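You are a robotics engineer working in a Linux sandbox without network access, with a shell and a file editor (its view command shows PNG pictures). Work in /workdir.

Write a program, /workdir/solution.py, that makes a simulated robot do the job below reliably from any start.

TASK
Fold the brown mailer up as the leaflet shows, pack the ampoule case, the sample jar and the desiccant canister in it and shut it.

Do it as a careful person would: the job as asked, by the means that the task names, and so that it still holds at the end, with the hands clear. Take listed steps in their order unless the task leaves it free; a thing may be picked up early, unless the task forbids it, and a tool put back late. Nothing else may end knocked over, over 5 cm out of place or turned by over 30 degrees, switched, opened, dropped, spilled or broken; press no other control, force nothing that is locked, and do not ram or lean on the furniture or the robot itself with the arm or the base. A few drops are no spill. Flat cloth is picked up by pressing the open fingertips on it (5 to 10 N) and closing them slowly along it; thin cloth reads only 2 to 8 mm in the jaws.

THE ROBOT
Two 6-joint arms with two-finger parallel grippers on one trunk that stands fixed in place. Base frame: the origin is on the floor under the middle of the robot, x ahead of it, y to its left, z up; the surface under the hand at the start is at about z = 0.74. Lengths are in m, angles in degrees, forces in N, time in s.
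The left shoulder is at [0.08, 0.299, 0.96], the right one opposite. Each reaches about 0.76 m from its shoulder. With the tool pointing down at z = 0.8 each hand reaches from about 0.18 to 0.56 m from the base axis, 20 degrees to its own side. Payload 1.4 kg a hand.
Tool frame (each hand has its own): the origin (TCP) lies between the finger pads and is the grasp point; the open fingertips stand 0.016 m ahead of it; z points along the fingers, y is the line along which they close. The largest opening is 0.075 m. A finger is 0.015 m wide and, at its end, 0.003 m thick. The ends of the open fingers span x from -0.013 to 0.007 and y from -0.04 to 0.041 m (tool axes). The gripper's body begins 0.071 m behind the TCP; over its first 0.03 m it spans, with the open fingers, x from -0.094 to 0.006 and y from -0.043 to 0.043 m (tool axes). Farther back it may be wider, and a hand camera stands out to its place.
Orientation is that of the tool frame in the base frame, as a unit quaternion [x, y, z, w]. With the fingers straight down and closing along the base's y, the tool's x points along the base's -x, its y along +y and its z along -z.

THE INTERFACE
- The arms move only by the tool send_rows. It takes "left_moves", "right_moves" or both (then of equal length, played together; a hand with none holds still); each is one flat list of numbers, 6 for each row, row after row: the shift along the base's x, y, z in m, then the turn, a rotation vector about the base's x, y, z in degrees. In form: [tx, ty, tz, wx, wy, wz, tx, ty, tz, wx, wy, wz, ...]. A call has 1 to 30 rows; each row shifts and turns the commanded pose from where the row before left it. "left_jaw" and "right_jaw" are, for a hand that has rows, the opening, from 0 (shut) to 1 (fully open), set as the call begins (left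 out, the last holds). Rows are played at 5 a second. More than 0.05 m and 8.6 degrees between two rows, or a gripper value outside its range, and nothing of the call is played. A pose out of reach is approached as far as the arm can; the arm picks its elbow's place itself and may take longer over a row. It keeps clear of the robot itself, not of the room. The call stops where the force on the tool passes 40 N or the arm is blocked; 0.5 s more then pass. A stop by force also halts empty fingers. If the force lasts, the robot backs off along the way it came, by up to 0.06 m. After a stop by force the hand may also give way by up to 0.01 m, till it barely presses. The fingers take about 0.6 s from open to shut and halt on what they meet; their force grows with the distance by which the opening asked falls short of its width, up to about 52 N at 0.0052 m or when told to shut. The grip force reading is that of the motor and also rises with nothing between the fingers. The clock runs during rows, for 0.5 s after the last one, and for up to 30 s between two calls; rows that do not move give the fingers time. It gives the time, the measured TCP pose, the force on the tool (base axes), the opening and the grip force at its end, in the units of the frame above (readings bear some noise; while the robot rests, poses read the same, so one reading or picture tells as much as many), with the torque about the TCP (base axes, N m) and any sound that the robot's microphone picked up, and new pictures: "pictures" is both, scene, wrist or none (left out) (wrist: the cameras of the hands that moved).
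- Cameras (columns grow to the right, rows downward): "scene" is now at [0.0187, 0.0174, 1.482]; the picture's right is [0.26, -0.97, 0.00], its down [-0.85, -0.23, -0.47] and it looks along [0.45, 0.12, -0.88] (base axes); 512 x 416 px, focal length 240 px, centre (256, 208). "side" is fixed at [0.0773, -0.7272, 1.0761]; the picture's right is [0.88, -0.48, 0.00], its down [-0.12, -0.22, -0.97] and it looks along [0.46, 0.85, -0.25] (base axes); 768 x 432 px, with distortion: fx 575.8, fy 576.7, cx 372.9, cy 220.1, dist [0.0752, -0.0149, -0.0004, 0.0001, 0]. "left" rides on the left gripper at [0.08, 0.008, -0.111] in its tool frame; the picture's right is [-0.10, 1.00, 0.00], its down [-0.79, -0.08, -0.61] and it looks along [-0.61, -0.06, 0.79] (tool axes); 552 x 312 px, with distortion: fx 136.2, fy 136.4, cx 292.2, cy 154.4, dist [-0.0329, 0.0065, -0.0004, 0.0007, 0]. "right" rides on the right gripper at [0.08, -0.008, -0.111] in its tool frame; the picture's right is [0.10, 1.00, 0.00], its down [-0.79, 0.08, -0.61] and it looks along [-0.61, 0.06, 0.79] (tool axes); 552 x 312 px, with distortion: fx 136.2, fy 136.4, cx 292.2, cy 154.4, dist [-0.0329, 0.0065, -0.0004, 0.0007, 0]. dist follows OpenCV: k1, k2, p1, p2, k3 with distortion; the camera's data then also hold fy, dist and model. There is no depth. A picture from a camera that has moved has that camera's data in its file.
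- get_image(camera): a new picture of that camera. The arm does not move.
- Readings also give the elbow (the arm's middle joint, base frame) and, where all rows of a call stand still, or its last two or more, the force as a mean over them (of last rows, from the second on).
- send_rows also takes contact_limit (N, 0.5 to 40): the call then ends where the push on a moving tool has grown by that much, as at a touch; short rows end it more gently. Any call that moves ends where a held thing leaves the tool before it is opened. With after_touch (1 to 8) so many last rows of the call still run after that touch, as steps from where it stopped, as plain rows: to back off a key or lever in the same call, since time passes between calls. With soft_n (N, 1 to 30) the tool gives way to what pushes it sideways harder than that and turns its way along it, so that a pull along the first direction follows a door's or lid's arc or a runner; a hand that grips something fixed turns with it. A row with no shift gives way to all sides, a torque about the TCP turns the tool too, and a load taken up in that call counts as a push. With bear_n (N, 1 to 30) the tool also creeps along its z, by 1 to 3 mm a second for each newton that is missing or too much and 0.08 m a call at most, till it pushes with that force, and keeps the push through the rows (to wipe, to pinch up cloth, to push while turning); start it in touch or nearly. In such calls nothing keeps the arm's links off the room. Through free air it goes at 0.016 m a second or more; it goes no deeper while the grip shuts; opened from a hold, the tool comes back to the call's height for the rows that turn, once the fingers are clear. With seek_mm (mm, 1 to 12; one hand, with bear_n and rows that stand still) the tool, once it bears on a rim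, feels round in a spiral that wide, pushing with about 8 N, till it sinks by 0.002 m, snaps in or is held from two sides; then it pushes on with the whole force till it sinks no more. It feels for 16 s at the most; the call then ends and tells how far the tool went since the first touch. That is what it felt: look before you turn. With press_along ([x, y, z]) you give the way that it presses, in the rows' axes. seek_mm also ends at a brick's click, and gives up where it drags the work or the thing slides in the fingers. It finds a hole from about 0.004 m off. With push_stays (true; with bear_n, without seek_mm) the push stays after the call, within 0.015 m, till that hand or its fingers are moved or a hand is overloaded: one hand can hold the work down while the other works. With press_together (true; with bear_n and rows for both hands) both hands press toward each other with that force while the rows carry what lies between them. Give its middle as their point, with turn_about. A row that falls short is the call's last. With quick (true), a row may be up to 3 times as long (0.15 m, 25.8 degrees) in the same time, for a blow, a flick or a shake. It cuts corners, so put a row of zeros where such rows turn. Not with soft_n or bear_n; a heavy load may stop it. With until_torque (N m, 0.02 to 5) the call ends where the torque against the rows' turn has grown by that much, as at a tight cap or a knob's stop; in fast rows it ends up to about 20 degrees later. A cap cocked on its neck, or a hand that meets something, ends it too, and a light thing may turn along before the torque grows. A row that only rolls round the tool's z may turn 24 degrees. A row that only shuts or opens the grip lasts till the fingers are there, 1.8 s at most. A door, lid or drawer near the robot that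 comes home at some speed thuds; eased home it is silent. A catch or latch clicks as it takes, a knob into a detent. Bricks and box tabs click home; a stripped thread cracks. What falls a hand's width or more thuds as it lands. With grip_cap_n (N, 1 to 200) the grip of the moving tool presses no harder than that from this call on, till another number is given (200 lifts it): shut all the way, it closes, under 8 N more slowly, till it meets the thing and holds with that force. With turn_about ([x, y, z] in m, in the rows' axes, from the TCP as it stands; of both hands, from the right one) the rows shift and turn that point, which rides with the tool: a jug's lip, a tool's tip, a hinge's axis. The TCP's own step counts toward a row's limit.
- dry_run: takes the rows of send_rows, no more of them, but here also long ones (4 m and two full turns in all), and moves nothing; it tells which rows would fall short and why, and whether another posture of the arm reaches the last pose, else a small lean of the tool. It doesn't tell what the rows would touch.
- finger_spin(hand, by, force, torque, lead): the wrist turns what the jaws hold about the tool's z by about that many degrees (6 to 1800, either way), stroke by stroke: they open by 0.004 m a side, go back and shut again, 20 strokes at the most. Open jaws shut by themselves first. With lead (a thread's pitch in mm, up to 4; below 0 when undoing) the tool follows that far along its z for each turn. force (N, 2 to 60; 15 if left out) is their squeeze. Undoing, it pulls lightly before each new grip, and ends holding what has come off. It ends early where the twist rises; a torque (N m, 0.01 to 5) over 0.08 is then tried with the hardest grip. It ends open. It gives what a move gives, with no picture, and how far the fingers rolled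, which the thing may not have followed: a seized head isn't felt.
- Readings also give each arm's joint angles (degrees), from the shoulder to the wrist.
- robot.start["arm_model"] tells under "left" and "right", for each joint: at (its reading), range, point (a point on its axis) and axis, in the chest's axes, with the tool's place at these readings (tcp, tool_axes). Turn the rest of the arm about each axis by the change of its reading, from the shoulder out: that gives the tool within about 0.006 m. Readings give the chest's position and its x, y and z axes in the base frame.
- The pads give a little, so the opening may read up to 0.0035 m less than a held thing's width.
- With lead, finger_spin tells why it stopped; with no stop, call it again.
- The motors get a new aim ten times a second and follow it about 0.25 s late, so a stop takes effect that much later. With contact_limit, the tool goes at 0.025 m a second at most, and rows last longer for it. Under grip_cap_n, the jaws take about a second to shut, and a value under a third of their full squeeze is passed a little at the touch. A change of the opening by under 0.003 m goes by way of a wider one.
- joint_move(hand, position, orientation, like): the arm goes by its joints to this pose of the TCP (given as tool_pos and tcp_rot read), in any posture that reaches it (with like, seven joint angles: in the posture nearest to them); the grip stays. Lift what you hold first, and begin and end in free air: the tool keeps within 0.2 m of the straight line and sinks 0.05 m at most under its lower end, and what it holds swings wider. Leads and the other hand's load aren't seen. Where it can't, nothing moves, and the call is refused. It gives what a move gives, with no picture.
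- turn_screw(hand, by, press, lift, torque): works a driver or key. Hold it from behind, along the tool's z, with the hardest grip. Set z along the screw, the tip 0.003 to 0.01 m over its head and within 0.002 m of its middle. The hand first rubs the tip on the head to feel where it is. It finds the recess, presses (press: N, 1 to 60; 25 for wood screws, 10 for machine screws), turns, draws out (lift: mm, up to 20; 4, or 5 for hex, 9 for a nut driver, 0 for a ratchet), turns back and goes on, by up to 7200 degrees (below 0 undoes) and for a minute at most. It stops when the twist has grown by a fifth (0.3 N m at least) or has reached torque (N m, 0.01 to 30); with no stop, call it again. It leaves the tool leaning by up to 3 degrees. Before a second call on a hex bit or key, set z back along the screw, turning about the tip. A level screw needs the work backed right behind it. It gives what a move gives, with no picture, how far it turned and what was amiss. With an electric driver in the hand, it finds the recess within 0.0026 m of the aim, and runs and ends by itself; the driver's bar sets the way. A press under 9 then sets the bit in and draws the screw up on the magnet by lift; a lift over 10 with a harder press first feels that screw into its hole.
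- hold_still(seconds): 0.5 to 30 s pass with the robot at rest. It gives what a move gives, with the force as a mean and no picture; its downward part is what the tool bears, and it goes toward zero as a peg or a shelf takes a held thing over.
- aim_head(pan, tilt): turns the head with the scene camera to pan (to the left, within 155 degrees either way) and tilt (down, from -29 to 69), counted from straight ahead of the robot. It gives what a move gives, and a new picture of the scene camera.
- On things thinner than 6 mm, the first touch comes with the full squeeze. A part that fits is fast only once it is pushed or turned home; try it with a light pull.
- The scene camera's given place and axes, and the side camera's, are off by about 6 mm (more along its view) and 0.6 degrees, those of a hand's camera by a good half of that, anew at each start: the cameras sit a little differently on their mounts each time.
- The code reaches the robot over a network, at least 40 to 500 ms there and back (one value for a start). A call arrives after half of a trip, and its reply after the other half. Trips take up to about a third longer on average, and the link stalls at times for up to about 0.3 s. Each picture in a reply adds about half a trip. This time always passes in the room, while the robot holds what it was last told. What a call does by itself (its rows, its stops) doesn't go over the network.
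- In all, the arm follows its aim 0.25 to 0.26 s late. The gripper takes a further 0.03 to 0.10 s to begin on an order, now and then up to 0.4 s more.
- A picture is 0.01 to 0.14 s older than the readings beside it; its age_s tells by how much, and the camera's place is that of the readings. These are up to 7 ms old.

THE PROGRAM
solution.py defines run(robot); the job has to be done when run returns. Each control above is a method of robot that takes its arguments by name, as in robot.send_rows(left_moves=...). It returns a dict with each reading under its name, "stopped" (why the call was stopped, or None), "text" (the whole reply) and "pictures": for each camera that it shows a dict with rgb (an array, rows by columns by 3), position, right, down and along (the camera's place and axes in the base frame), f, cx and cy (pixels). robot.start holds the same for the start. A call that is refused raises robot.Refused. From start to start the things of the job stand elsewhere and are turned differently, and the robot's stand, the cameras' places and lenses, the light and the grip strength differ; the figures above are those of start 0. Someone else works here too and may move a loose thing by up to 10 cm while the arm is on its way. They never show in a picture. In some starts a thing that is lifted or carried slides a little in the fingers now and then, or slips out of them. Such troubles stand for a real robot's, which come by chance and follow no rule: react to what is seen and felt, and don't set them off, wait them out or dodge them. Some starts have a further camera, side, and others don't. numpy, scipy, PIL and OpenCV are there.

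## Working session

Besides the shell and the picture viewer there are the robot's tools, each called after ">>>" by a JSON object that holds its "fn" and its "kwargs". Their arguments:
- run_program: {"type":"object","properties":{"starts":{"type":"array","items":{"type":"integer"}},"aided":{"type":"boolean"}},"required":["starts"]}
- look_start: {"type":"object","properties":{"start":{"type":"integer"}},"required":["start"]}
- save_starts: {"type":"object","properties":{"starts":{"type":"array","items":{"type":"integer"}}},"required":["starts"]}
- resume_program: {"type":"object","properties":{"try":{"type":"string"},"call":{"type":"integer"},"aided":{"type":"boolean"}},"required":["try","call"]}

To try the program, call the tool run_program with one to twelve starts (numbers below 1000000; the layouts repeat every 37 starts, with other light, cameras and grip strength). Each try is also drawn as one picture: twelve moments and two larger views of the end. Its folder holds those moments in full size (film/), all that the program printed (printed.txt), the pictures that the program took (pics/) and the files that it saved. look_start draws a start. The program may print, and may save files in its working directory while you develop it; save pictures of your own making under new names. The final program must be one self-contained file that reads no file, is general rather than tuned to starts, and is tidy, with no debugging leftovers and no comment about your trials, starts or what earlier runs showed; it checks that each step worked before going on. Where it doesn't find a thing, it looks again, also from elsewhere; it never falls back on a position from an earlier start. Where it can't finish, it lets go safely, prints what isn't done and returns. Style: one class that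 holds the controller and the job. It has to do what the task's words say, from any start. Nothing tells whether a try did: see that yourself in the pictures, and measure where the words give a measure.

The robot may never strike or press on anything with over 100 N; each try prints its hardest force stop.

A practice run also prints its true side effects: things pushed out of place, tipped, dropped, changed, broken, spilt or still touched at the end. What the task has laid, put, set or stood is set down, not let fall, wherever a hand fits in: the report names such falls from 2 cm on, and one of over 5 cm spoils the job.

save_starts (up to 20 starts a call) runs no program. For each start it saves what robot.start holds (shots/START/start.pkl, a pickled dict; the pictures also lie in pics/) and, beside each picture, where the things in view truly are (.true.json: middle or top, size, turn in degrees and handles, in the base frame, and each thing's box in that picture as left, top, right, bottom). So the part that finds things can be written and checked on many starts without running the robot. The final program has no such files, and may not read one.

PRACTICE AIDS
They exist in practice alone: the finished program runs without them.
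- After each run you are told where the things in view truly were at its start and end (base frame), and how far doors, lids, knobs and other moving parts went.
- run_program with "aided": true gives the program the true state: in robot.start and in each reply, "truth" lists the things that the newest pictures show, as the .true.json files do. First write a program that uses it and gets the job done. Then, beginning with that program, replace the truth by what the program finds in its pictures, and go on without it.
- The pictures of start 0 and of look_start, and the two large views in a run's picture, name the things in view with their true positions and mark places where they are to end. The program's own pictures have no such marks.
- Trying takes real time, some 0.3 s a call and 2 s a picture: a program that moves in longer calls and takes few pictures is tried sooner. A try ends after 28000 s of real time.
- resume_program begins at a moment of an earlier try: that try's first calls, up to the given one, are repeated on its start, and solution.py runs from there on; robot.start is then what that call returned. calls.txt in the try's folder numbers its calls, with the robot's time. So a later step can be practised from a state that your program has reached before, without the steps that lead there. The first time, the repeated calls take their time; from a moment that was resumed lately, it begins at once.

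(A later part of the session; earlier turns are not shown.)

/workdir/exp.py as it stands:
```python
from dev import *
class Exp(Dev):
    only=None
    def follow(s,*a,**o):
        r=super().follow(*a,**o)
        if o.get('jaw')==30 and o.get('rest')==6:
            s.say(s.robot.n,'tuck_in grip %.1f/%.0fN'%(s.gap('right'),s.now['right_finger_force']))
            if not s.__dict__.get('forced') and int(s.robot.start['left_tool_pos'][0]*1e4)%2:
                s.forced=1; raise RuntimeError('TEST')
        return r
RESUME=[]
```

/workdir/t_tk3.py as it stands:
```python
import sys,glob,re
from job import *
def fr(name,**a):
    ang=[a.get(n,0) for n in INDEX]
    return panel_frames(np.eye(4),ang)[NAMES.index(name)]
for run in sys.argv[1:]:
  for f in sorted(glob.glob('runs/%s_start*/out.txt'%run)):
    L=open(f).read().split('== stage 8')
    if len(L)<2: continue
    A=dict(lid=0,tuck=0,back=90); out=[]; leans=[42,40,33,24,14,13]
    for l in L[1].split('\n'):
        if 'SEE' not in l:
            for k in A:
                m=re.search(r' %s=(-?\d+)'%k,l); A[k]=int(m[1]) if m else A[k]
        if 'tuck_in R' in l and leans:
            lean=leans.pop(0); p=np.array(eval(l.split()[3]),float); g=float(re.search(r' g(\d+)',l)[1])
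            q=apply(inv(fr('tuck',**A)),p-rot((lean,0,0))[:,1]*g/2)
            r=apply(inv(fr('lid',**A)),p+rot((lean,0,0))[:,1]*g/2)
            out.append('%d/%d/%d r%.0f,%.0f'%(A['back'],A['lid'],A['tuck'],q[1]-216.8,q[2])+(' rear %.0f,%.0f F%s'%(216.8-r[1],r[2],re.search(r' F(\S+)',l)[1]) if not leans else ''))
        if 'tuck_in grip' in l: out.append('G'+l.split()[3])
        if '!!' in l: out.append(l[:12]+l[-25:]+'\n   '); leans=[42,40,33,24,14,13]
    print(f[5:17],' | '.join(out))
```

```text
truly, at the start (base frame, m): brown mailer middle [0.445, 0.089, 0.741], turned -96.0 degrees; ampoule case middle [0.47, -0.237, 0.749], turned 113.0 degrees; brown mailer inside top [0.449, 0.088, 0.743], turned -96.0 degrees; sample jar middle [0.377, 0.288, 0.752], turned -97.0 degrees; desiccant canister middle [0.557, 0.297, 0.748], turned 154.0 degrees; brown mailer left front ear middle [0.375, 0.21, 0.741], turned to -0.0 degrees (shut 90.0, open 0.0); brown mailer left outer wall middle [0.458, 0.21, 0.741], turned to -0.0 degrees (shut 90.0, open 0.0); brown mailer front wall middle [0.363, 0.097, 0.741], turned to 0.0 degrees (shut 90.0, open 0.0); brown mailer left wall top middle [0.461, 0.243, 0.741], turned to 0.0 degrees (shut 90.0, open 0.0); brown mailer left inner wall middle [0.464, 0.274, 0.741], turned to 0.0 degrees (shut 90.0, open 0.0); brown mailer right front ear middle [0.352, -0.016, 0.741], turned to -0.0 degrees (shut 90.0, open 0.0); brown mailer right wall top middle [0.429, -0.065, 0.741], turned to 0.0 degrees (shut 90.0, open 0.0); brown mailer right inner wall middle [0.425, -0.097, 0.741], turned to 0.0 degrees (shut 90.0, open 0.0); brown mailer right outer wall middle [0.432, -0.033, 0.741], turned to -0.0 degrees (shut 90.0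, open 0.0); brown mailer left back ear middle [0.538, 0.193, 0.741], turned to 0.0 degrees (shut 90.0, open 0.0); brown mailer back wall middle [0.528, 0.08, 0.741], turned to -0.0 degrees (shut 90.0, open 0.0)
truly, at the end (base frame, m): brown mailer middle [0.426, 0.057, 0.741], turned -95.0 degrees; ampoule case middle [0.421, 0.017, 0.752], turned 176.0 degrees; brown mailer inside top [0.43, 0.057, 0.743], turned -95.0 degrees; sample jar middle [0.448, 0.092, 0.755], turned -100.0 degrees; desiccant canister middle [0.404, 0.068, 0.751], turned 151.0 degrees; brown mailer left wall top middle [0.433, 0.147, 0.8], turned to 81.7 degrees (shut 90.0, open 0.0); brown mailer left front ear middle [0.402, 0.149, 0.77], turned to 89.5 degrees (shut 90.0, open 0.0); brown mailer left outer wall middle [0.433, 0.15, 0.771], turned to 89.5 degrees (shut 90.0, open 0.0); brown mailer left inner wall middle [0.433, 0.143, 0.772], turned to 97.5 degrees (shut 90.0, open 0.0); brown mailer left lid wing middle [0.439, 0.134, 0.776], turned to 101.0 degrees (shut 90.0, open 0.0); brown mailer left back ear middle [0.466, 0.144, 0.771], turned to 89.5 degrees (shut 90.0, open 0.0); brown mailer lid middle [0.432, 0.056, 0.797], turned to 97.3 degrees (shut 90.0, open 0.0); brown mailer front wall middle [0.371, 0.061, 0.77], turned to 88.7 degrees (shut 90.0, open 0.0); brown mailer tuck flap middle [0.377, 0.061, 0.769], turned to 81.5 degrees (shut 90.0, open 0.0); brown mailer right wall top middle [0.418, -0.033, 0.799], turned to 92.6 degrees (shut 90.0, open 0.0); hose plug middle [0.49, -0.455, 0.747], turned -180.0 degrees
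truly, parts that move: brown mailer left front ear turns from 90 (shut) to 0 (open) degrees: -0 at the start, -74.9 to 165.2 on the way, 89.5 at the end; brown mailer left outer wall turns from 90 (shut) to 0 (open) degrees: -0 at the start, -0 to 90.5 on the way, 89.5 at the end; brown mailer front wall turns from 90 (shut) to 0 (open) degrees: 0 at the start, 0 to 159.9 on the way, 88.7 at the end; brown mailer left wall top turns from 90 (shut) to 0 (open) degrees: 0 at the start, -0.1 to 99.4 on the way, 81.7 at the end; brown mailer left inner wall turns from 90 (shut) to 0 (open) degrees: 0 at the start, 0 to 109.9 on the way, 97.5 at the end; brown mailer right front ear turns from 90 (shut) to 0 (open) degrees: -0 at the start, -74.9 to 152.7 on the way, 89.5 at the end; brown mailer right wall top turns from 90 (shut) to 0 (open) degrees: 0 at the start, 0 to 99.4 on the way, 92.6 at the end; brown mailer right inner wall turns from 90 (shut) to 0 (open) degrees: 0 at the start, 0 to 110.5 on the way, 86.7 at the end
The mailer is folded, packed and shut.

start 233: the program ran to its end; ended at 984 s after 431 calls; force stops 1, the hardest at 40 N; side effects: none; picture: runs/094_start233/film.png
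truly, at the start (base frame, m): brown mailer middle [0.493, 0.22, 0.741], turned 87.0 degrees; ampoule case middle [0.337, -0.191, 0.749], turned -145.0 degrees; brown mailer inside top [0.489, 0.22, 0.743], turned 87.0 degrees; sample jar middle [0.397, 0.416, 0.752], turned -22.0 degrees; desiccant canister middle [0.269, 0.424, 0.748], turned 21.0 degrees; brown mailer tuck flap middle [0.251, 0.233, 0.741], turned to -0.0 degrees (shut 90.0, open 0.0); brown mailer right lid wing middle [0.334, 0.332, 0.741], turned to 0.0 degrees (shut 90.0, open 0.0); brown mailer left lid wing middle [0.322, 0.126, 0.741], turned to 0.0 degrees (shut 90.0, open 0.0); brown mailer lid middle [0.328, 0.229, 0.741], turned to -0.0 degrees (shut 90.0, open 0.0); brown mailer left back ear middle [0.405, 0.111, 0.741], turned to 0.0 degrees (shut 90.0, open 0.0); brown mailer right back ear middle [0.418, 0.338, 0.741], turned to 0.0 degrees (shut 90.0, open 0.0); brown mailer left inner wall middle [0.482, 0.033, 0.741], turned to 0.0 degrees (shut 90.0, open 0.0); brown mailer left wall top middle [0.484, 0.065, 0.741], turned to 0.0 degrees (shut 90.0, open 0.0); brown mailer back wall middle [0.41, 0.224, 0.741], turned to -0.0 degrees (shut 90.0, open 0.0); brown mailer left outer wall middle [0.486, 0.097, 0.741], turned to -0.0 degrees (shut 90.0, open 0.0); brown mailer right outer wall middle [0.5, 0.342, 0.741], turned to -0.0 degrees (shut 90.0, open 0.0)
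truly, at the end (base frame, m): brown mailer middle [0.438, 0.038, 0.741], turned -84.0 degrees; ampoule case middle [0.434, 0.0, 0.752], turned -175.0 degrees; brown mailer inside top [0.442, 0.038, 0.743], turned -84.0 degrees; sample jar middle [0.453, 0.075, 0.755], turned -33.0 degrees; desiccant canister middle [0.415, 0.048, 0.751], turned -61.0 degrees; brown mailer left wall top middle [0.428, 0.127, 0.799], turned to 91.0 degrees (shut 90.0, open 0.0); brown mailer left front ear middle [0.398, 0.124, 0.769], turned to 89.5 degrees (shut 90.0, open 0.0); brown mailer left outer wall middle [0.428, 0.131, 0.771], turned to 89.5 degrees (shut 90.0, open 0.0); brown mailer left inner wall middle [0.429, 0.124, 0.771], turned to 88.3 degrees (shut 90.0, open 0.0); brown mailer left lid wing middle [0.436, 0.116, 0.776], turned to 100.7 degrees (shut 90.0, open 0.0); hose plug middle [0.39, -0.455, 0.747], turned -180.0 degrees; brown mailer left back ear middle [0.461, 0.131, 0.771], turned to 89.7 degrees (shut 90.0, open 0.0); hose plug middle [0.345, -0.495, 0.747], turned -180.0 degrees; brown mailer right wall top middle [0.447, -0.052, 0.8], turned to 85.0 degrees (shut 90.0, open 0.0); brown mailer lid middle [0.444, 0.038, 0.797], turned to 97.3 degrees (shut 90.0, open 0.0); brown mailer right front ear middle [0.417, -0.055, 0.769], turned to 89.5 degrees (shut 90.0, open 0.0)
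truly, parts that move: brown mailer tuck flap turns from 90 (shut) to 0 (open) degrees: -0 at the start, -1.2 to 116.2 on the way, 81.6 at the end; brown mailer right lid wing turns from 90 (shut) to 0 (open) degrees: 0 at the start, -8.6 to 172 on the way, 100.3 at the end; brown mailer left lid wing turns from 90 (shut) to 0 (open) degrees: 0 at the start, -1 to 172 on the way, 100.7 at the end; brown mailer lid turns from 90 (shut) to 0 (open) degrees: -0 at the start, -83.6 to 97.4 on the way, 97.3 at the end; brown mailer left back ear turns from 90 (shut) to 0 (open) degrees: 0 at the start, -75.3 to 161.5 on the way, 89.7 at the end; brown mailer right back ear turns from 90 (shut) to 0 (open) degrees: 0 at the start, -75.3 to 168.2 on the way, 89.5 at the end; brown mailer left inner wall turns from 90 (shut) to 0 (open) degrees: 0 at the start, 0 to 110.3 on the way, 88.3 at the end; brown mailer left wall top turns from 90 (shut) to 0 (open) degrees: 0 at the start, 0 to 99.4 on the way, 91 at the end
Setback with shutting the lid: TEST
Setback with shutting the lid: the fingers do not hold the tuck against the wings
The mailer is folded, packed and shut.

start 235: the program ran to its end; ended at 848 s after 391 calls; force stops 1, the hardest at 40 N; side effects: none; picture: runs/094_start235/film.png
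truly, at the start (base frame, m): brown mailer middle [0.383, -0.077, 0.741], turned 37.0 degrees; ampoule case middle [0.382, -0.33, 0.749], turned 64.0 degrees; brown mailer inside top [0.381, -0.074, 0.743], turned 37.0 degrees; sample jar middle [0.456, 0.255, 0.752], turned 12.0 degrees; desiccant canister middle [0.369, 0.293, 0.748], turned 107.0 degrees; brown mailer left front ear middle [0.341, -0.21, 0.741], turned to -0.0 degrees (shut 90.0, open 0.0); brown mailer right lid wing middle [0.366, 0.117, 0.741], turned to 0.0 degrees (shut 90.0, open 0.0); brown mailer lid middle [0.284, 0.054, 0.741], turned to -0.0 degrees (shut 90.0, open 0.0); brown mailer left outer wall middle [0.285, -0.151, 0.741], turned to -0.0 degrees (shut 90.0, open 0.0); brown mailer tuck flap middle [0.237, 0.116, 0.741], turned to -0.0 degrees (shut 90.0, open 0.0); brown mailer left wall top middle [0.259, -0.17, 0.741], turned to 0.0 degrees (shut 90.0, open 0.0); brown mailer front wall middle [0.433, -0.143, 0.741], turned to 0.0 degrees (shut 90.0, open 0.0); brown mailer left inner wall middle [0.234, -0.189, 0.741], turned to 0.0 degrees (shut 90.0, open 0.0); brown mailer right back ear middle [0.424, 0.057, 0.741], turned to 0.0 degrees (shut 90.0, open 0.0); brown mailer back wall middle [0.333, -0.011, 0.741], turned to -0.0 degrees (shut 90.0, open 0.0); brown mailer left back ear middle [0.243, -0.08, 0.741], turned to 0.0 degrees (shut 90.0, open 0.0)
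truly, at the end (base frame, m): brown mailer middle [0.441, 0.054, 0.741], turned -90.0 degrees; ampoule case middle [0.443, 0.011, 0.752], turned 2.0 degrees; brown mailer inside top [0.445, 0.054, 0.743], turned -90.0 degrees; sample jar middle [0.458, 0.089, 0.755], turned 19.0 degrees; desiccant canister middle [0.422, 0.059, 0.751], turned 115.0 degrees; brown mailer left wall top middle [0.441, 0.145, 0.799], turned to 92.6 degrees (shut 90.0, open 0.0); brown mailer left front ear middle [0.41, 0.144, 0.769], turned to 89.5 degrees (shut 90.0, open 0.0); brown mailer left outer wall middle [0.441, 0.148, 0.771], turned to 89.5 degrees (shut 90.0, open 0.0); brown mailer left inner wall middle [0.441, 0.141, 0.771], turned to 86.6 degrees (shut 90.0, open 0.0); brown mailer left lid wing middle [0.448, 0.133, 0.776], turned to 100.5 degrees (shut 90.0, open 0.0); hose plug middle [0.39, -0.455, 0.747], turned -180.0 degrees; brown mailer left back ear middle [0.474, 0.145, 0.771], turned to 89.6 degrees (shut 90.0, open 0.0); hose plug middle [0.345, -0.495, 0.747], turned -180.0 degrees; brown mailer lid middle [0.448, 0.054, 0.797], turned to 97.5 degrees (shut 90.0, open 0.0); brown mailer right wall top middle [0.442, -0.036, 0.8], turned to 83.1 degrees (shut 90.0, open 0.0); brown mailer front wall middle [0.387, 0.054, 0.77], turned to 89.5 degrees (shut 90.0, open 0.0)
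truly, parts that move: brown mailer left front ear turns from 90 (shut) to 0 (open) degrees: -0 at the start, -76.4 to 164.5 on the way, 89.5 at the end; brown mailer right lid wing turns from 90 (shut) to 0 (open) degrees: 0 at the start, 0 to 172 on the way, 100.7 at the end; brown mailer lid turns from 90 (shut) to 0 (open) degrees: -0 at the start, -82.4 to 97.6 on the way, 97.5 at the end; brown mailer left outer wall turns from 90 (shut) to 0 (open) degrees: -0 at the start, -0 to 90.5 on the way, 89.5 at the end; brown mailer tuck flap turns from 90 (shut) to 0 (open) degrees: -0 at the start, -1.2 to 116.2 on the way, 81.3 at the end; brown mailer left wall top turns from 90 (shut) to 0 (open) degrees: 0 at the start, 0 to 98.7 on the way, 92.6 at the end; brown mailer front wall turns from 90 (shut) to 0 (open) degrees: 0 at the start, 0 to 160.4 on the way, 89.5 at the end; brown mailer left inner wall turns from 90 (shut) to 0 (open) degrees: 0 at the start, 0 to 111 on the way, 86.6 at the end
Setback with setting the desiccant canister aside: the desiccant canister has moved
Setback with laying out the blank: stopped in row 14 (left hand): the force on the tool passed its limit at 40 N (the readings are from after the stop); the commanded pose is now the measured one
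The mailer is folded, packed and shut.

start 236: the program ran to its end; ended at 1074 s after 432 calls; force stops 3, the hardest at 40 N; side effects: none; picture: runs/094_start236/film.png
truly, at the start (base frame, m): brown mailer middle [0.461, 0.094, 0.741], turned 12.0 degrees; ampoule case middle [0.46, -0.208, 0.749], turned -70.0 degrees; brown mailer inside top [0.46, 0.097, 0.743], turned 12.0 degrees; sample jar middle [0.554, 0.407, 0.752], turned -67.0 degrees; desiccant canister middle [0.283, 0.317, 0.748], turned 1.0 degrees; brown mailer left lid wing middle [0.326, 0.233, 0.741], turned to 0.0 degrees (shut 90.0, open 0.0); brown mailer left inner wall middle [0.279, 0.054, 0.741], turned to 0.0 degrees (shut 90.0, open 0.0); brown mailer left wall top middle [0.31, 0.061, 0.741], turned to 0.0 degrees (shut 90.0, open 0.0); brown mailer left front ear middle [0.367, -0.01, 0.741], turned to -0.0 degrees (shut 90.0, open 0.0); brown mailer left back ear middle [0.333, 0.149, 0.741], turned to 0.0 degrees (shut 90.0, open 0.0); brown mailer left outer wall middle [0.341, 0.068, 0.741], turned to -0.0 degrees (shut 90.0, open 0.0); brown mailer lid middle [0.427, 0.254, 0.741], turned to -0.0 degrees (shut 90.0, open 0.0); brown mailer tuck flap middle [0.41, 0.33, 0.741], turned to -0.0 degrees (shut 90.0, open 0.0); brown mailer back wall middle [0.444, 0.175, 0.741], turned to -0.0 degrees (shut 90.0, open 0.0); brown mailer front wall middle [0.479, 0.013, 0.741], turned to 0.0 degrees (shut 90.0, open 0.0); brown mailer right lid wing middle [0.527, 0.277, 0.741], turned to 0.0 degrees (shut 90.0, open 0.0)
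truly, at the end (base frame, m): brown mailer middle [0.447, 0.05, 0.741], turned -88.0 degrees; ampoule case middle [0.449, 0.009, 0.752], turned 3.0 degrees; brown mailer inside top [0.451, 0.05, 0.743], turned -88.0 degrees; sample jar middle [0.462, 0.084, 0.755], turned -46.0 degrees; desiccant canister middle [0.425, 0.056, 0.751], turned 61.0 degrees; brown mailer left wall top middle [0.444, 0.14, 0.8], turned to 82.7 degrees (shut 90.0, open 0.0); brown mailer left front ear middle [0.414, 0.139, 0.769], turned to 89.5 degrees (shut 90.0, open 0.0); brown mailer left outer wall middle [0.444, 0.143, 0.771], turned to 89.5 degrees (shut 90.0, open 0.0); brown mailer left inner wall middle [0.444, 0.136, 0.772], turned to 96.6 degrees (shut 90.0, open 0.0); brown mailer left lid wing middle [0.452, 0.128, 0.776], turned to 100.5 degrees (shut 90.0, open 0.0); brown mailer left back ear middle [0.477, 0.141, 0.771], turned to 89.6 degrees (shut 90.0, open 0.0); hose plug middle [0.44, -0.455, 0.747], turned -180.0 degrees; brown mailer lid middle [0.454, 0.05, 0.797], turned to 97.9 degrees (shut 90.0, open 0.0); hose plug middle [0.395, -0.495, 0.747], turned -180.0 degrees; brown mailer right wall top middle [0.45, -0.04, 0.799], turned to 92.4 degrees (shut 90.0, open 0.0); brown mailer front wall middle [0.393, 0.048, 0.77], turned to 89.2 degrees (shut 90.0, open 0.0)
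truly, parts that move: brown mailer left lid wing turns from 90 (shut) to 0 (open) degrees: 0 at the start, 0 to 172 on the way, 100.5 at the end; brown mailer left inner wall turns from 90 (shut) to 0 (open) degrees: 0 at the start, -0.1 to 110.7 on the way, 96.6 at the end; brown mailer left wall top turns from 90 (shut) to 0 (open) degrees: 0 at the start, 0 to 99 on the way, 82.7 at the end; brown mailer left front ear turns from 90 (shut) to 0 (open) degrees: -0 at the start, -74.7 to 156.8 on the way, 89.5 at the end; brown mailer left back ear turns from 90 (shut) to 0 (open) degrees: 0 at the start, -77.1 to 160.9 on the way, 89.6 at the end; brown mailer left outer wall turns from 90 (shut) to 0 (open) degrees: -0 at the start, -0 to 90.5 on the way, 89.5 at the end; brown mailer lid turns from 90 (shut) to 0 (open) degrees: -0 at the start, -84 to 98 on the way, 97.9 at the end; brown mailer tuck flap turns from 90 (shut) to 0 (open) degrees: -0 at the start, -1.7 to 116.2 on the way, 80.9 at the end
Setback with packing the sample jar: the sample jar is not in the fingers
Setback with shutting the lid: TEST
The mailer is folded, packed and shut.
```

```bash
cd /workdir && python t_tk3.py 094 | cut -c1-260; grep -H "!!\|STOP" runs/094_start*/out.txt | grep -v "folded, packed" | cut -c6-190
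```

```text
094_start222 83/34/60 r32,0 | 84/52/63 r26,-0 | 84/57/72 r23,1 | 84/60/87 r24,2 | 84/62/102 r25,2 | 84/62/106 r25,2 rear 39,-8 F-1,6,-3 | G30.5/1N | !! The maile folded, packed and shut.
   
094_start224 83/34/58 r37,-2 | 83/50/64 r33,-1 | 83/56/76 r30,1 | 83/58/89 r29,-1 | 83/59/108 r29,-0 | 83/60/112 r29,0 rear 40,-7 F-1,6,-3 | G34.6/5N | !! Setback wth shutting the lid: TEST
    | 83/32/66 r34,-1 | 83/48/72 r32,-1 | 83/52/83 r30,-0 | 83/54/101 r29,-1 | 83/46/114 r41,-2 | 83/49/116 r34,-2 rear 29,2 F-1,5,-5 | G36.2/6N | !! The maile folded, packed and shut.
   
094_start226 85/32/60 r34,-2 | 85/45/65 r36,0 | 85/50/81 r35,3 | 85/52/96 r36,2 | 85/53/112 r34,1 | 85/53/115 r34,2 rear 41,-5 F-1,5,-4 | G37.7/10N | !! Setback wth shutting the lid: TEST
    | 85/29/67 r36,-1 | 85/43/74 r35,-0 | 85/48/86 r33,1 | 85/50/104 r33,1 | 85/47/113 r37,-0 | 85/48/116 r34,0 rear 32,1 F-2,4,-5 | G35.5/10N | !! The maile folded, packed and shut.
   
094_start227 83/36/59 r33,-4 | 83/51/65 r32,-2 | 83/56/75 r30,-1 | 83/59/91 r29,-0 | 83/60/108 r31,-0 | 83/60/111 r28,1 rear 38,-7 F0,5,-3 | G36.4/11N | !! Setback wth shutting the lid: TEST
    | 83/34/67 r34,-3 | 83/49/72 r32,-2 | 83/54/82 r30,-1 | 84/56/99 r26,-1 | 84/51/112 r33,-1 | 83/54/116 r29,-1 rear 29,1 F-1,5,-4 | G32.7/7N | !! The maile folded, packed and shut.
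   
094_start228 83/36/58 r34,-4 | 83/51/61 r32,-2 | 83/56/74 r30,-1 | 83/58/90 r31,0 | 83/59/106 r31,0 | 83/58/111 r31,1 rear 39,-6 F0,5,-3 | G38.1/6N | !! The maile folded, packed and shut.
   
094_start229 83/35/59 r37,-6 | 83/50/65 r35,-4 | 83/55/78 r31,-3 | 83/58/94 r31,-1 | 83/58/110 r31,-1 | 83/59/114 r30,-0 rear 40,-6 F-2,7,-4 | G38.0/9N | !! Setback wth shutting the lid: TEST
    | 83/33/67 r35,-5 | 84/48/71 r31,-4 | 84/52/86 r28,-2 | 84/54/102 r28,-2 | 84/51/108 r36,-2 | 84/52/116 r30,-0 rear 32,-2 F-2,6,-5 | G37.3/7N | !! The maile folded, packed and shut.
   
094_start230 83/36/58 r33,-4 | 83/52/63 r29,-4 | 83/57/75 r27,-1 | 83/61/89 r27,0 | 83/62/104 r27,0 | 83/62/109 r26,1 rear 38,-8 F-1,7,-4 | G33.6/8N | !! Setback wth shutting the lid: TEST
    | !! Setback we is now the measured one
    | 83/34/66 r29,-4 | 84/49/69 r26,-3 | 84/54/82 r24,-0 | 84/55/99 r25,0 | 84/49/113 r33,-1 | 83/50/116 r32,-1 rear 29,1 F-1,5,-4 | G34.8/8N | !! The maile folded, packed and shut.
   
094_start231 83/36/58 r32,-2 | 83/51/62 r31,-1 | 83/55/74 r30,2 | 83/58/90 r31,2 | 83/60/106 r28,1 | 83/60/109 r29,1 rear 39,-6 F0,5,-3 | G33.6/9N | !! The maile folded, packed and shut.
   
094_start232 84/31/63 r38,-3 | 84/47/69 r33,-1 | 84/54/77 r31,1 | 84/56/94 r31,1 | 84/58/109 r29,0 | 84/58/114 r29,1 rear 39,-6 F0,5,-3 | G35.8/10N | !! The maile folded, packed and shut.
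   
094_start233 83/33/60 r35,-2 | 84/49/65 r29,-2 | 84/54/76 r29,2 | 84/57/89 r29,3 | 84/58/106 r29,3 | 84/58/109 r30,3 rear 40,-6 F-1,5,-3 | G36.9/9N | !! Setback wth shutting the lid: TEST
    | 84/31/67 r30,-3 | 84/47/71 r30,-2 | 84/51/81 r29,0 | 84/54/98 r27,1 | 84/50/113 r33,1 | 84/50/116 r31,2 rear 32,-0 F-3,5,-6 | G35.2/6N | !! Setback whe tuck against the wings
    | !! The maile folded, packed and shut.
   
094_start235 85/33/60 r32,-4 | 85/48/67 r29,-4 | 85/54/77 r28,-0 | 85/58/92 r28,0 | 85/59/108 r27,2 | 85/58/114 r27,1 rear 40,-8 F-2,6,-4 | G34.7/6N | !! The maile folded, packed and shut.
   
094_start236 84/32/59 r36,-1 | 84/47/64 r34,1 | 84/52/77 r32,2 | 84/56/92 r31,2 | 84/57/108 r32,1 | 84/56/113 r32,1 rear 39,-5 F-1,5,-3 | G37.0/8N | !! Setback wth shutting the lid: TEST
    | 85/31/67 r31,-2 | 85/46/73 r29,-1 | 85/52/82 r28,1 | 85/53/100 r28,1 | 85/46/108 r40,1 | 84/50/116 r31,-0 rear 30,1 F-2,4,-4 | G33.5/9N | !! The maile folded, packed and shut.
   
094_start222/out.txt:355 STOP tuck_in stopped in row 7 (right hand): the held thing left the tool; the commanded pose is now the measured one
094_start224/out.txt:!! Setback with setting the desiccant canister aside: the desiccant canister has moved
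094_start224/out.txt:66 STOP overfold stopped in row 7 (right hand): the arm was blocked; the commanded pose is now the measured one
094_start224/out.txt:67 STOP overfold stopped in row 4 (right hand): the arm was blocked; the commanded pose is now the measured one
094_start224/out.txt:!! Setback with the front wall: stopped in row 4 (right hand): the arm was blocked; the commanded pose is now the measured one
094_start224/out.txt:!! Setback with shutting the lid: TEST
094_start224/out.txt:396 STOP tuck_in stopped in row 2 (right hand): the held thing left the tool; the commanded pose is now the measured one
094_start226/out.txt:!! Setback with setting the ampoule case aside: the ampoule case has moved
094_start226/out.txt:!! Setback with shutting the lid: TEST
094_start227/out.txt:22 STOP drag stopped in row 5 (right hand): the force on the tool passed its limit at 40 N (the readings are from after the stop); the commanded pose is now the mea
094_start227/out.txt:218 STOP squeeze_side stopped in row 4 (right hand): the held thing left the tool; the commanded pose is now the measured one
094_start227/out.txt:!! Setback with shutting the lid: TEST
094_start228/out.txt:!! Setback with setting the sample jar aside: the sample jar is not where it was
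094_start228/out.txt:!! Setback with packing the ampoule case: the ampoule case has moved
094_start229/out.txt:36 STOP lift_end stopped in row 7 (right hand): the force on the tool passed its limit at 40 N (the readings are from after the stop); the commanded pose is now the
094_start229/out.txt:!! Setback with shutting the lid: TEST
094_start230/out.txt:!! Setback with packing the ampoule case: the ampoule case has moved
094_start230/out.txt:!! Setback with shutting the lid: TEST
094_start230/out.txt:378 STOP let_go stopped in row 2 (right hand): the held thing left the tool; the commanded pose is now the measured one
094_start230/out.txt:379 STOP let_go stopped in row 2 (right hand): the held thing left the tool; the commanded pose is now the measured one
094_start230/out.txt:!! Setback with shutting the lid: stopped in row 2 (right hand): the held thing left the tool; the commanded pose is now the measured one
094_start230/out.txt:380 STOP shut_lid/park stopped in row 2 (right hand): the held thing left the tool; the commanded pose is now the measured one
094_start231/out.txt:!! Setback with setting the sample jar aside: the sample jar has moved
094_start231/out.txt:83 STOP overfold stopped in row 3 (right hand): the force on the tool passed its limit at 40 N (the readings are from after the stop); the commanded pose is now the
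094_start231/out.txt:84 STOP overfold stopped in row 4 (right hand): the arm was blocked; the commanded pose is now the measured one
094_start231/out.txt:!! Setback with the front wall: stopped in row 4 (right hand): the arm was blocked; the commanded pose is now the measured one
094_start232/out.txt:70 STOP under_lid stopped in row 12 (right hand): the force on the tool passed its limit at 40 N (the readings are from after the stop); the commanded pose is now t
094_start232/out.txt:278 STOP squeeze_side stopped in row 2 (left hand): the held thing left the tool; the commanded pose is now the measured one
094_start233/out.txt:50 STOP lift_end stopped in row 7 (right hand): the force on the tool passed its limit at 40 N (the readings are from after the stop); the commanded pose is now the
094_start233/out.txt:!! Setback with shutting the lid: TEST
094_start233/out.txt:407 STOP tuck_in stopped in row 2 (right hand): the held thing left the tool; the commanded pose is now the measured one
094_start233/out.txt:!! Setback with shutting the lid: the fingers do not hold the tuck against the wings
094_start235/out.txt:!! Setback with setting the desiccant canister aside: the desiccant canister has moved
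094_start235/out.txt:45 STOP drag stopped in row 14 (left hand): the force on the tool passed its limit at 40 N (the readings are from after the stop); the commanded pose is now the mea
094_start235/out.txt:!! Setback with laying out the blank: stopped in row 14 (left hand): the force on the tool passed its limit at 40 N (the readings are from after the stop); the comm
094_start236/out.txt:20 STOP drag stopped in row 5 (left hand): the force on the tool passed its limit at 40 N (the readings are from after the stop); the commanded pose is now the meas
094_start236/out.txt:40 STOP drag stopped in row 5 (left hand): the force on the tool passed its limit at 40 N (the readings are from after the stop); the commanded pose is now the meas
094_start236/out.txt:251 STOP squeeze_side stopped in row 7 (right hand): the force on the tool passed its limit at 40 N (the readings are from after the stop); the commanded pose is no
094_start236/out.txt:!! Setback with packing the sample jar: the sample jar is not in the fingers
094_start236/out.txt:!! Setback with shutting the lid: TEST
```

```bash
cd /workdir && cp job.py old/job_094.py && printf 'from dev import *\nclass Exp(Dev):\n    only=None\nRESUME=[]\n' > exp.py; cat p0.py
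```

```text
"""Fold a roll-end mailer, pack it and shut it.  Lengths are in mm, angles in degrees, forces in N."""
import itertools
import re

import cv2
import numpy as np
from scipy.ndimage import map_coordinates
from scipy.spatial.distance import cdist
from scipy.spatial.transform import Rotation

inv, norm = np.linalg.inv, np.linalg.norm
TABLE = 740.0
FREE = np.zeros(3)                                            # no force

# ---------------------------------------------------------------- geometry


def rot(vector):
    return cv2.Rodrigues(np.radians(np.asarray(vector, float)))[0]


def rotvec(matrix):
    return Rotation.from_matrix(matrix[:3, :3]).as_rotvec(degrees=True)


def pose(position=(0, 0, 0), matrix=np.eye(3)):
    out = np.eye(4)
    out[:3, :3], out[:3, 3] = matrix, position
    return out


def nudge(six):
    return pose(six[:3], rot(six[3:]))


def about(point, vector):
    matrix = rot(vector)
    return pose(point - matrix @ point, matrix)


def apply(frame, points):
    return np.asarray(points, float) @ frame[:3, :3].T + frame[:3, 3]


def shifted(frame, shift):
    return pose(frame[:3, 3] + shift, frame[:3, :3])


def on_table(place):
    """The frame at (x, y, yaw)."""
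    return pose((place[0], place[1], TABLE), rot((0, 0, place[2])))


def way(frame, force=(0, 0, 0)):
    """A frame as a waypoint."""
    return frame[:3, 3], frame[:3, :3], force


def blend(a, b, t):
    return pose(a[:3, 3] + t * (b[:3, 3] - a[:3, 3]), rot(t * rotvec(b @ inv(a))) @ a[:3, :3])


def wrap(angle):
    return (angle + 180) % 360 - 180


def cosd(angle):
    return np.cos(np.radians(angle))


def sind(angle):
    return np.sin(np.radians(angle))


def atand(y, x):
    return np.degrees(np.arctan2(y, x))


def ramp(value, low, high):
    return np.clip((value - low) / (high - low), 0, 1)


def attitude(heading, pitch=0, lean=0):
    """Hand whose camera looks along heading; pitch swings its tip ahead, lean swings it to the left."""
    return rot((0, 0, heading)) @ rot((lean, 0, 0)) @ rot((0, 180 - pitch, 0))


def project(picture, points):
    """Pixels of points given in the camera's frame."""
    depth = np.maximum(points[..., 2], 1e-3)
    a, b = points[..., 0] / depth, points[..., 1] / depth
    if 'dist' in picture:
        k1, k2, p1, p2, k3 = picture['dist']
        r = np.minimum(a * a + b * b, 8)
        s = 1 + r * (k1 + r * (k2 + r * k3))
        a, b = a * s + 2 * p1 * a * b + p2 * (r + 2 * a * a), b * s + p1 * (r + 2 * b * b) + 2 * p2 * a * b
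    return np.stack([picture['f'] * a + picture['cx'], picture.get('fy', picture['f']) * b + picture['cy']], -1)


def sample(image, pixels, outside=np.nan):
    return map_coordinates(image, [pixels[..., 1], pixels[..., 0]], order=1, cval=outside)


# ---------------------------------------------------------------- the arms

HANDS = ('left', 'right')
SIDE, OTHER = {'left': 1, 'right': -1}, {'left': 'right', 'right': 'left'}
TIP = pose((1, -0.7, 16))                                     # middle of the fingertips in the tool frame
UPPER, FORE, FORE_BEND = 264.0, np.hypot(245, 60), atand(60, 245)
STIFFNESS = np.radians([80, 70, 80, 16, 16, 10]) * 1000       # N mm per degree
FRICTION = np.array([0.3, 0.72, 0.52, 0.48, 0.52, 0.45])      # degrees by which each joint trails
FLEX = 0.09                                                   # give of the links, as a share of the joints'
PAD_GIVE = 0.03                                               # mm by which the jaws read less for each N of grip
MOST_GIVE = 140                                               # a hand that trails by more counts as blocked
SHORTFALL = r'(left|right) hand out of reach.*?row (\d+).*?short by ([\d.]+) m and ([\d.]+)'
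LOWEST, HIGHEST = np.array([-148, -88, 2, -88, 2, -118]), np.array([173, 118, 175, 88, 178, 118])
# A finger's outline as its camera sees it: height along the tool, thickness, slanted edge.
FINGER = np.array([[12, 6, 0, -6, -12, -20, -28, -36, -44],
                   [3.22, 4.19, 5.25, 6.31, 7.55, 10.74, 14.08, 17.43, 20.77],
                   [-7.28, -12.69, -17.86, -21.71, -25.56, -30.65, -35.86, -41.87, -47.39]]).T
# Points on the outline of the shut fingers, from their tips.
SHUT = np.array([(x, s * np.interp(-z, -FINGER[:, 0], FINGER[:, 1]), z - 16)
                 for z in range(16, -45, -2) for s in (1, -1)
                 for x in (5, np.interp(-z, -FINGER[:, 0], FINGER[:, 2]) - 1)])


def forward(hand, angles):
    """Tool pose, and a point on and the direction of each joint's axis."""
    s = SIDE[hand]
    points = np.array([[60, 300 * s, 920], [80, 300 * s, 960], [80, 300 * s, 1224], [325, 300 * s, 1284],
                       [399, 300 * s, 1284], [399, 300 * s, 1284]], float)
    axes = np.array([[0, 0, -s], [0, 1, 0], [0, 1, 0], [0, 1, 0], [0, 0, s], [-s, 0, 0]], float)
    frame = np.eye(4)
    for i, angle in enumerate(angles - np.array([0, 0, 90, 0, 90, 0])):
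        step = about(points[i], axes[i] * angle)
        points[i], axes[i] = apply(frame, points[i]), frame[:3, :3] @ axes[i]
        frame = frame @ step
    return frame @ pose((565.4, 300 * s, 1240), rot((0, 90, 0))), points, axes


def inverse(hand, tool):
    """Joint angles for a tool pose, and how much reach is left."""
    s, x, z = SIDE[hand], tool[:3, 0], tool[:3, 2]
    wrist = tool[:3, 3] - 166.4 * z - 44 * x - (60, 300 * s, 960)
    azimuth = atand(wrist[1], wrist[0])
    out, across = np.array([cosd(azimuth), sind(azimuth), 0]), np.array([-sind(azimuth), cosd(azimuth), 0])
    link = z - across * (z @ across)
    link /= norm(link)
    down = np.cross(across, link)
    r, h = (wrist - 74 * link) @ out - 20, (wrist - 74 * link)[2]
    span = min(np.hypot(r, h), UPPER + FORE - 4)
    cosine = (UPPER ** 2 + span ** 2 - FORE ** 2) / (2 * UPPER * span)
    rise = atand(h, r) + np.degrees(np.arccos(np.clip(cosine, -1, 1)))
    q2 = 90 - rise
    q3 = 90 + FORE_BEND - q2 - atand(h - UPPER * sind(rise), r - UPPER * cosd(rise))
    q4 = wrap(90 - atand(link[2], link @ out) - q2 - q3)
    q5 = 90 + s * np.degrees(np.arcsin(z @ across))
    q6 = -s * atand(np.cross(down, x) @ z, down @ x)
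    return np.array([-s * azimuth, q2, q3, q4, q5, q6]), UPPER + FORE - np.hypot(r, h)


def arm_spheres(hand, angles, gap=0):
    """Centres and radii of spheres that cover the hand and the arm."""
    def chain(a, b, count):
        return list(np.linspace(a, b, count))

    tool, joints, axes = forward(hand, angles)
    parts = chain((-44, 0, -112, 35), (-44, 0, -200, 35), 4)
    parts += chain((0, 0, -125, 10), (60, 8 * SIDE[hand], -122, 10), 4)
    for s in (1, -1):
        parts += chain((0, s * (gap / 2 + 1), 10, 7), (-22, s * (gap / 2 + 8), -52, 24), 5)
        parts += chain((-14, 26 * s, -88, 22), (-76, 26 * s, -88, 22), 3)
    parts = np.array(parts + [(88, 8 * SIDE[hand], -121, 20)])
    parts[:, :3] = apply(tool, parts[:, :3])
    links = ([joints[4] + 52 * SIDE[hand] * axes[4]] + chain(joints[4], joints[3], 3) + chain(joints[3], joints[2], 6)
             + chain(joints[2], joints[1], 6))
    return np.vstack([parts, np.c_[links, [40] * len(links)]])


def stretch(hand, places):
    """How far places lie from the upright axis of an arm's shoulder."""
    return np.hypot(places[..., 0] - 60, places[..., 1] - 300 * SIDE[hand])


def bearing(hand, place):
    return atand(place[1] - 300 * SIDE[hand], place[0] - 60)


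def apart(a, b):
    """The room between two sets of spheres."""
    return (cdist(a[:, :3], b[:, :3]) - a[:, 3:] - b[:, 3]).min()


# The plate on which the arms stand.
PLATE_MIDDLE, PLATE_HALF = np.array([45, 0, 817]), np.array([122, 425, 30])

# ---------------------------------------------------------------- the mailer
# Its frame: origin under the middle of the floor, u along its length, v toward the lid, z up.

CARD = 3.0
MIDDLE = np.array([0, 55, 0])                                 # of the flat blank
SPOTS = [(0, -80), (0, 245)] + [(s * u, v) for s in (1, -1) for u, v in   # where it may be pressed
                                ((185, 0), (122, 0), (70, -80), (55, 20), (112, 80), (50, 140), (100, 175), (50, 238))]
WALLS = ('front', 'back')
LINE = 30                                                     # the u at which the front and back walls are worked
SPRING = 1.15                                                 # N mm that each mm of a crease bears


def make_panels():
    """name: (parent, point on its crease, crease direction, anticlockwise outline) in the flat blank."""
    def both(half):
        return half + [(-u, v) for u, v in half[::-1] if u]

    panels = {'floor': (None, None, None, both([(93.3, -54), (93.3, 54)])),
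              'front': ('floor', (0, -54), (-1, 0),
                        both([(0, -101.5), (7, -104.4), (10, -111.3), (90, -111.3), (90, -54)])),
              'back': ('floor', (0, 54), (1, 0), both([(90, 54), (90, 112.2)])),
              'lid': ('back', (0, 112.2), (1, 0), both([(82, 112.2), (82, 216.8)])),
              'tuck': ('lid', (0, 216.8), (1, 0), both([(77, 216.8), (77, 250), (72, 262.5), (59, 268)]))}
    ear = [(90, 56.5), (135, 57), (138, 60), (138, 94), (118, 108.5), (90, 109.5)]
    wing = [(82, 113), (96, 118), (110, 130), (121, 146), (130, 165), (130, 193), (82, 209)]
    inner = [(158, -51), (213.5, -48.5), (213.5, -38), (216.5, -36), (216.5, -20), (213.5, -18)]
    for hand, s in (('left', -1), ('right', 1)):
        for name, parent, outline in (
                ('front ear', 'front', [(u, -v) for u, v in ear[:1] + ear[:0:-1]]), ('back ear', 'back', ear),
                ('wing', 'lid', wing), ('outer', 'floor', [(93.3, -56), (151.3, -54.5), (151.3, 54.5), (93.3, 56)]),
                ('rim', hand + ' outer', [(151.3, -51.5), (158, -51), (158, 51), (151.3, 51.5)]),
                ('inner', hand + ' rim', inner + [(u, -v) for u, v in inner[::-1]])):
            panels[hand + ' ' + name] = (parent, (s * outline[0][0], 0), (0, -s), [(s * u, v) for u, v in outline[::s]])
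    return panels


PANELS = make_panels()
NAMES = list(PANELS)


def radius_of(name, points):
    """How far points of the flat blank lie from a panel's crease."""
    _, point, (a, b), _ = PANELS[name]
    return (np.asarray(points) - point) @ (-b, a)


LENGTH = {name: np.ptp(np.array(outline)[abs(radius_of(name, outline)) < 0.1] @ axis)
          for name, (parent, _, axis, outline) in PANELS.items() if parent}


def make_blank():
    """A map of which panel lies where, points along the panels' edges, and which creases carry which panel."""
    chart = np.full((800, 900), -1, np.int16)
    edges, carried = [], np.eye(len(NAMES), dtype=bool)
    for k, (parent, _, _, outline) in enumerate(PANELS.values()):
        outline = np.array(outline, float)
        cv2.fillPoly(chart, [np.round((outline + (225, 120)) * 2).astype(np.int32)], k)
        if parent:
            carried[k] |= carried[NAMES.index(parent)]
        for a, b in zip(outline, np.roll(outline, -1, 0)):
            length = norm(b - a)
            along = (b - a) / length
            edges += [[k, *(a + t * along), along[1], -along[0]]
                      for t in np.linspace(2.5, length - 2.5, max(int(length / 5), 1)) if length > 6]
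    return chart, np.array(edges), carried


CHART, EDGES, CARRIED = make_blank()
CORNERS = np.array([(u, v, CARD / 2, 1) for _, _, _, outline in PANELS.values() for u, v in outline])
CORNER_PANEL = np.array([k for k, (_, _, _, outline) in enumerate(PANELS.values()) for _ in outline])


def panel_frames(box, angles):
    """Where each panel's part of the flat blank has gone."""
    frames = [box]
    for (parent, point, axis, _), angle in zip(list(PANELS.values())[1:], angles):
        frames.append(frames[NAMES.index(parent)] @ about(np.r_[point, CARD / 2], np.r_[axis, 0] * angle))
    return np.array(frames)


def panel_at(points):
    """The number of the panel at each of these points of the flat blank, or -1."""
    cell = np.clip(np.round((points[..., :2] + (225, 120)) * 2), 0, (899, 799)).astype(int)
    return CHART[cell[..., 1], cell[..., 0]]


def hinge_at(point, outward, rising=(0, 0, 1)):
    """A frame on a crease: x runs out along the unfolded panel, y the way it is folded."""
    return pose(point, np.array([outward, rising, np.cross(outward, rising)], float).T)


def around(hinge, angle, radius, matrix, back=0, push=0, grip=0):
    """A waypoint behind a panel at that angle, pushing it on, and toward its crease with grip."""
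    frame = hinge @ pose(matrix=rot((0, 0, angle)))
    return apply(frame, (radius, -back, 0)), matrix, frame[:3, :3] @ (-grip, push, 0)


def leaning(lean):
    """A hand beside the mailer that lies across; its fingers lean toward the front wall."""
    return attitude(180, 0, lean)


def on_line(v, z, lean):
    return (LINE, v, z), leaning(lean)


def first_hit(frames, eye, points):
    """For rays from the eye through points: where they first meet card, as a share of the way to the point."""
    best = np.full(len(points), np.inf)
    for k, frame in enumerate(inv(frames)):
        a, ray = apply(frame, eye), (points - eye) @ frame[:3, :3].T
        t = (CARD / 2 - a[2]) / np.where(abs(ray[:, 2]) < 1e-6, 1e-6, ray[:, 2])
        best = np.where((panel_at(a + t[:, None] * ray) == k) & (t > 0), np.minimum(best, t), best)
    return best
```

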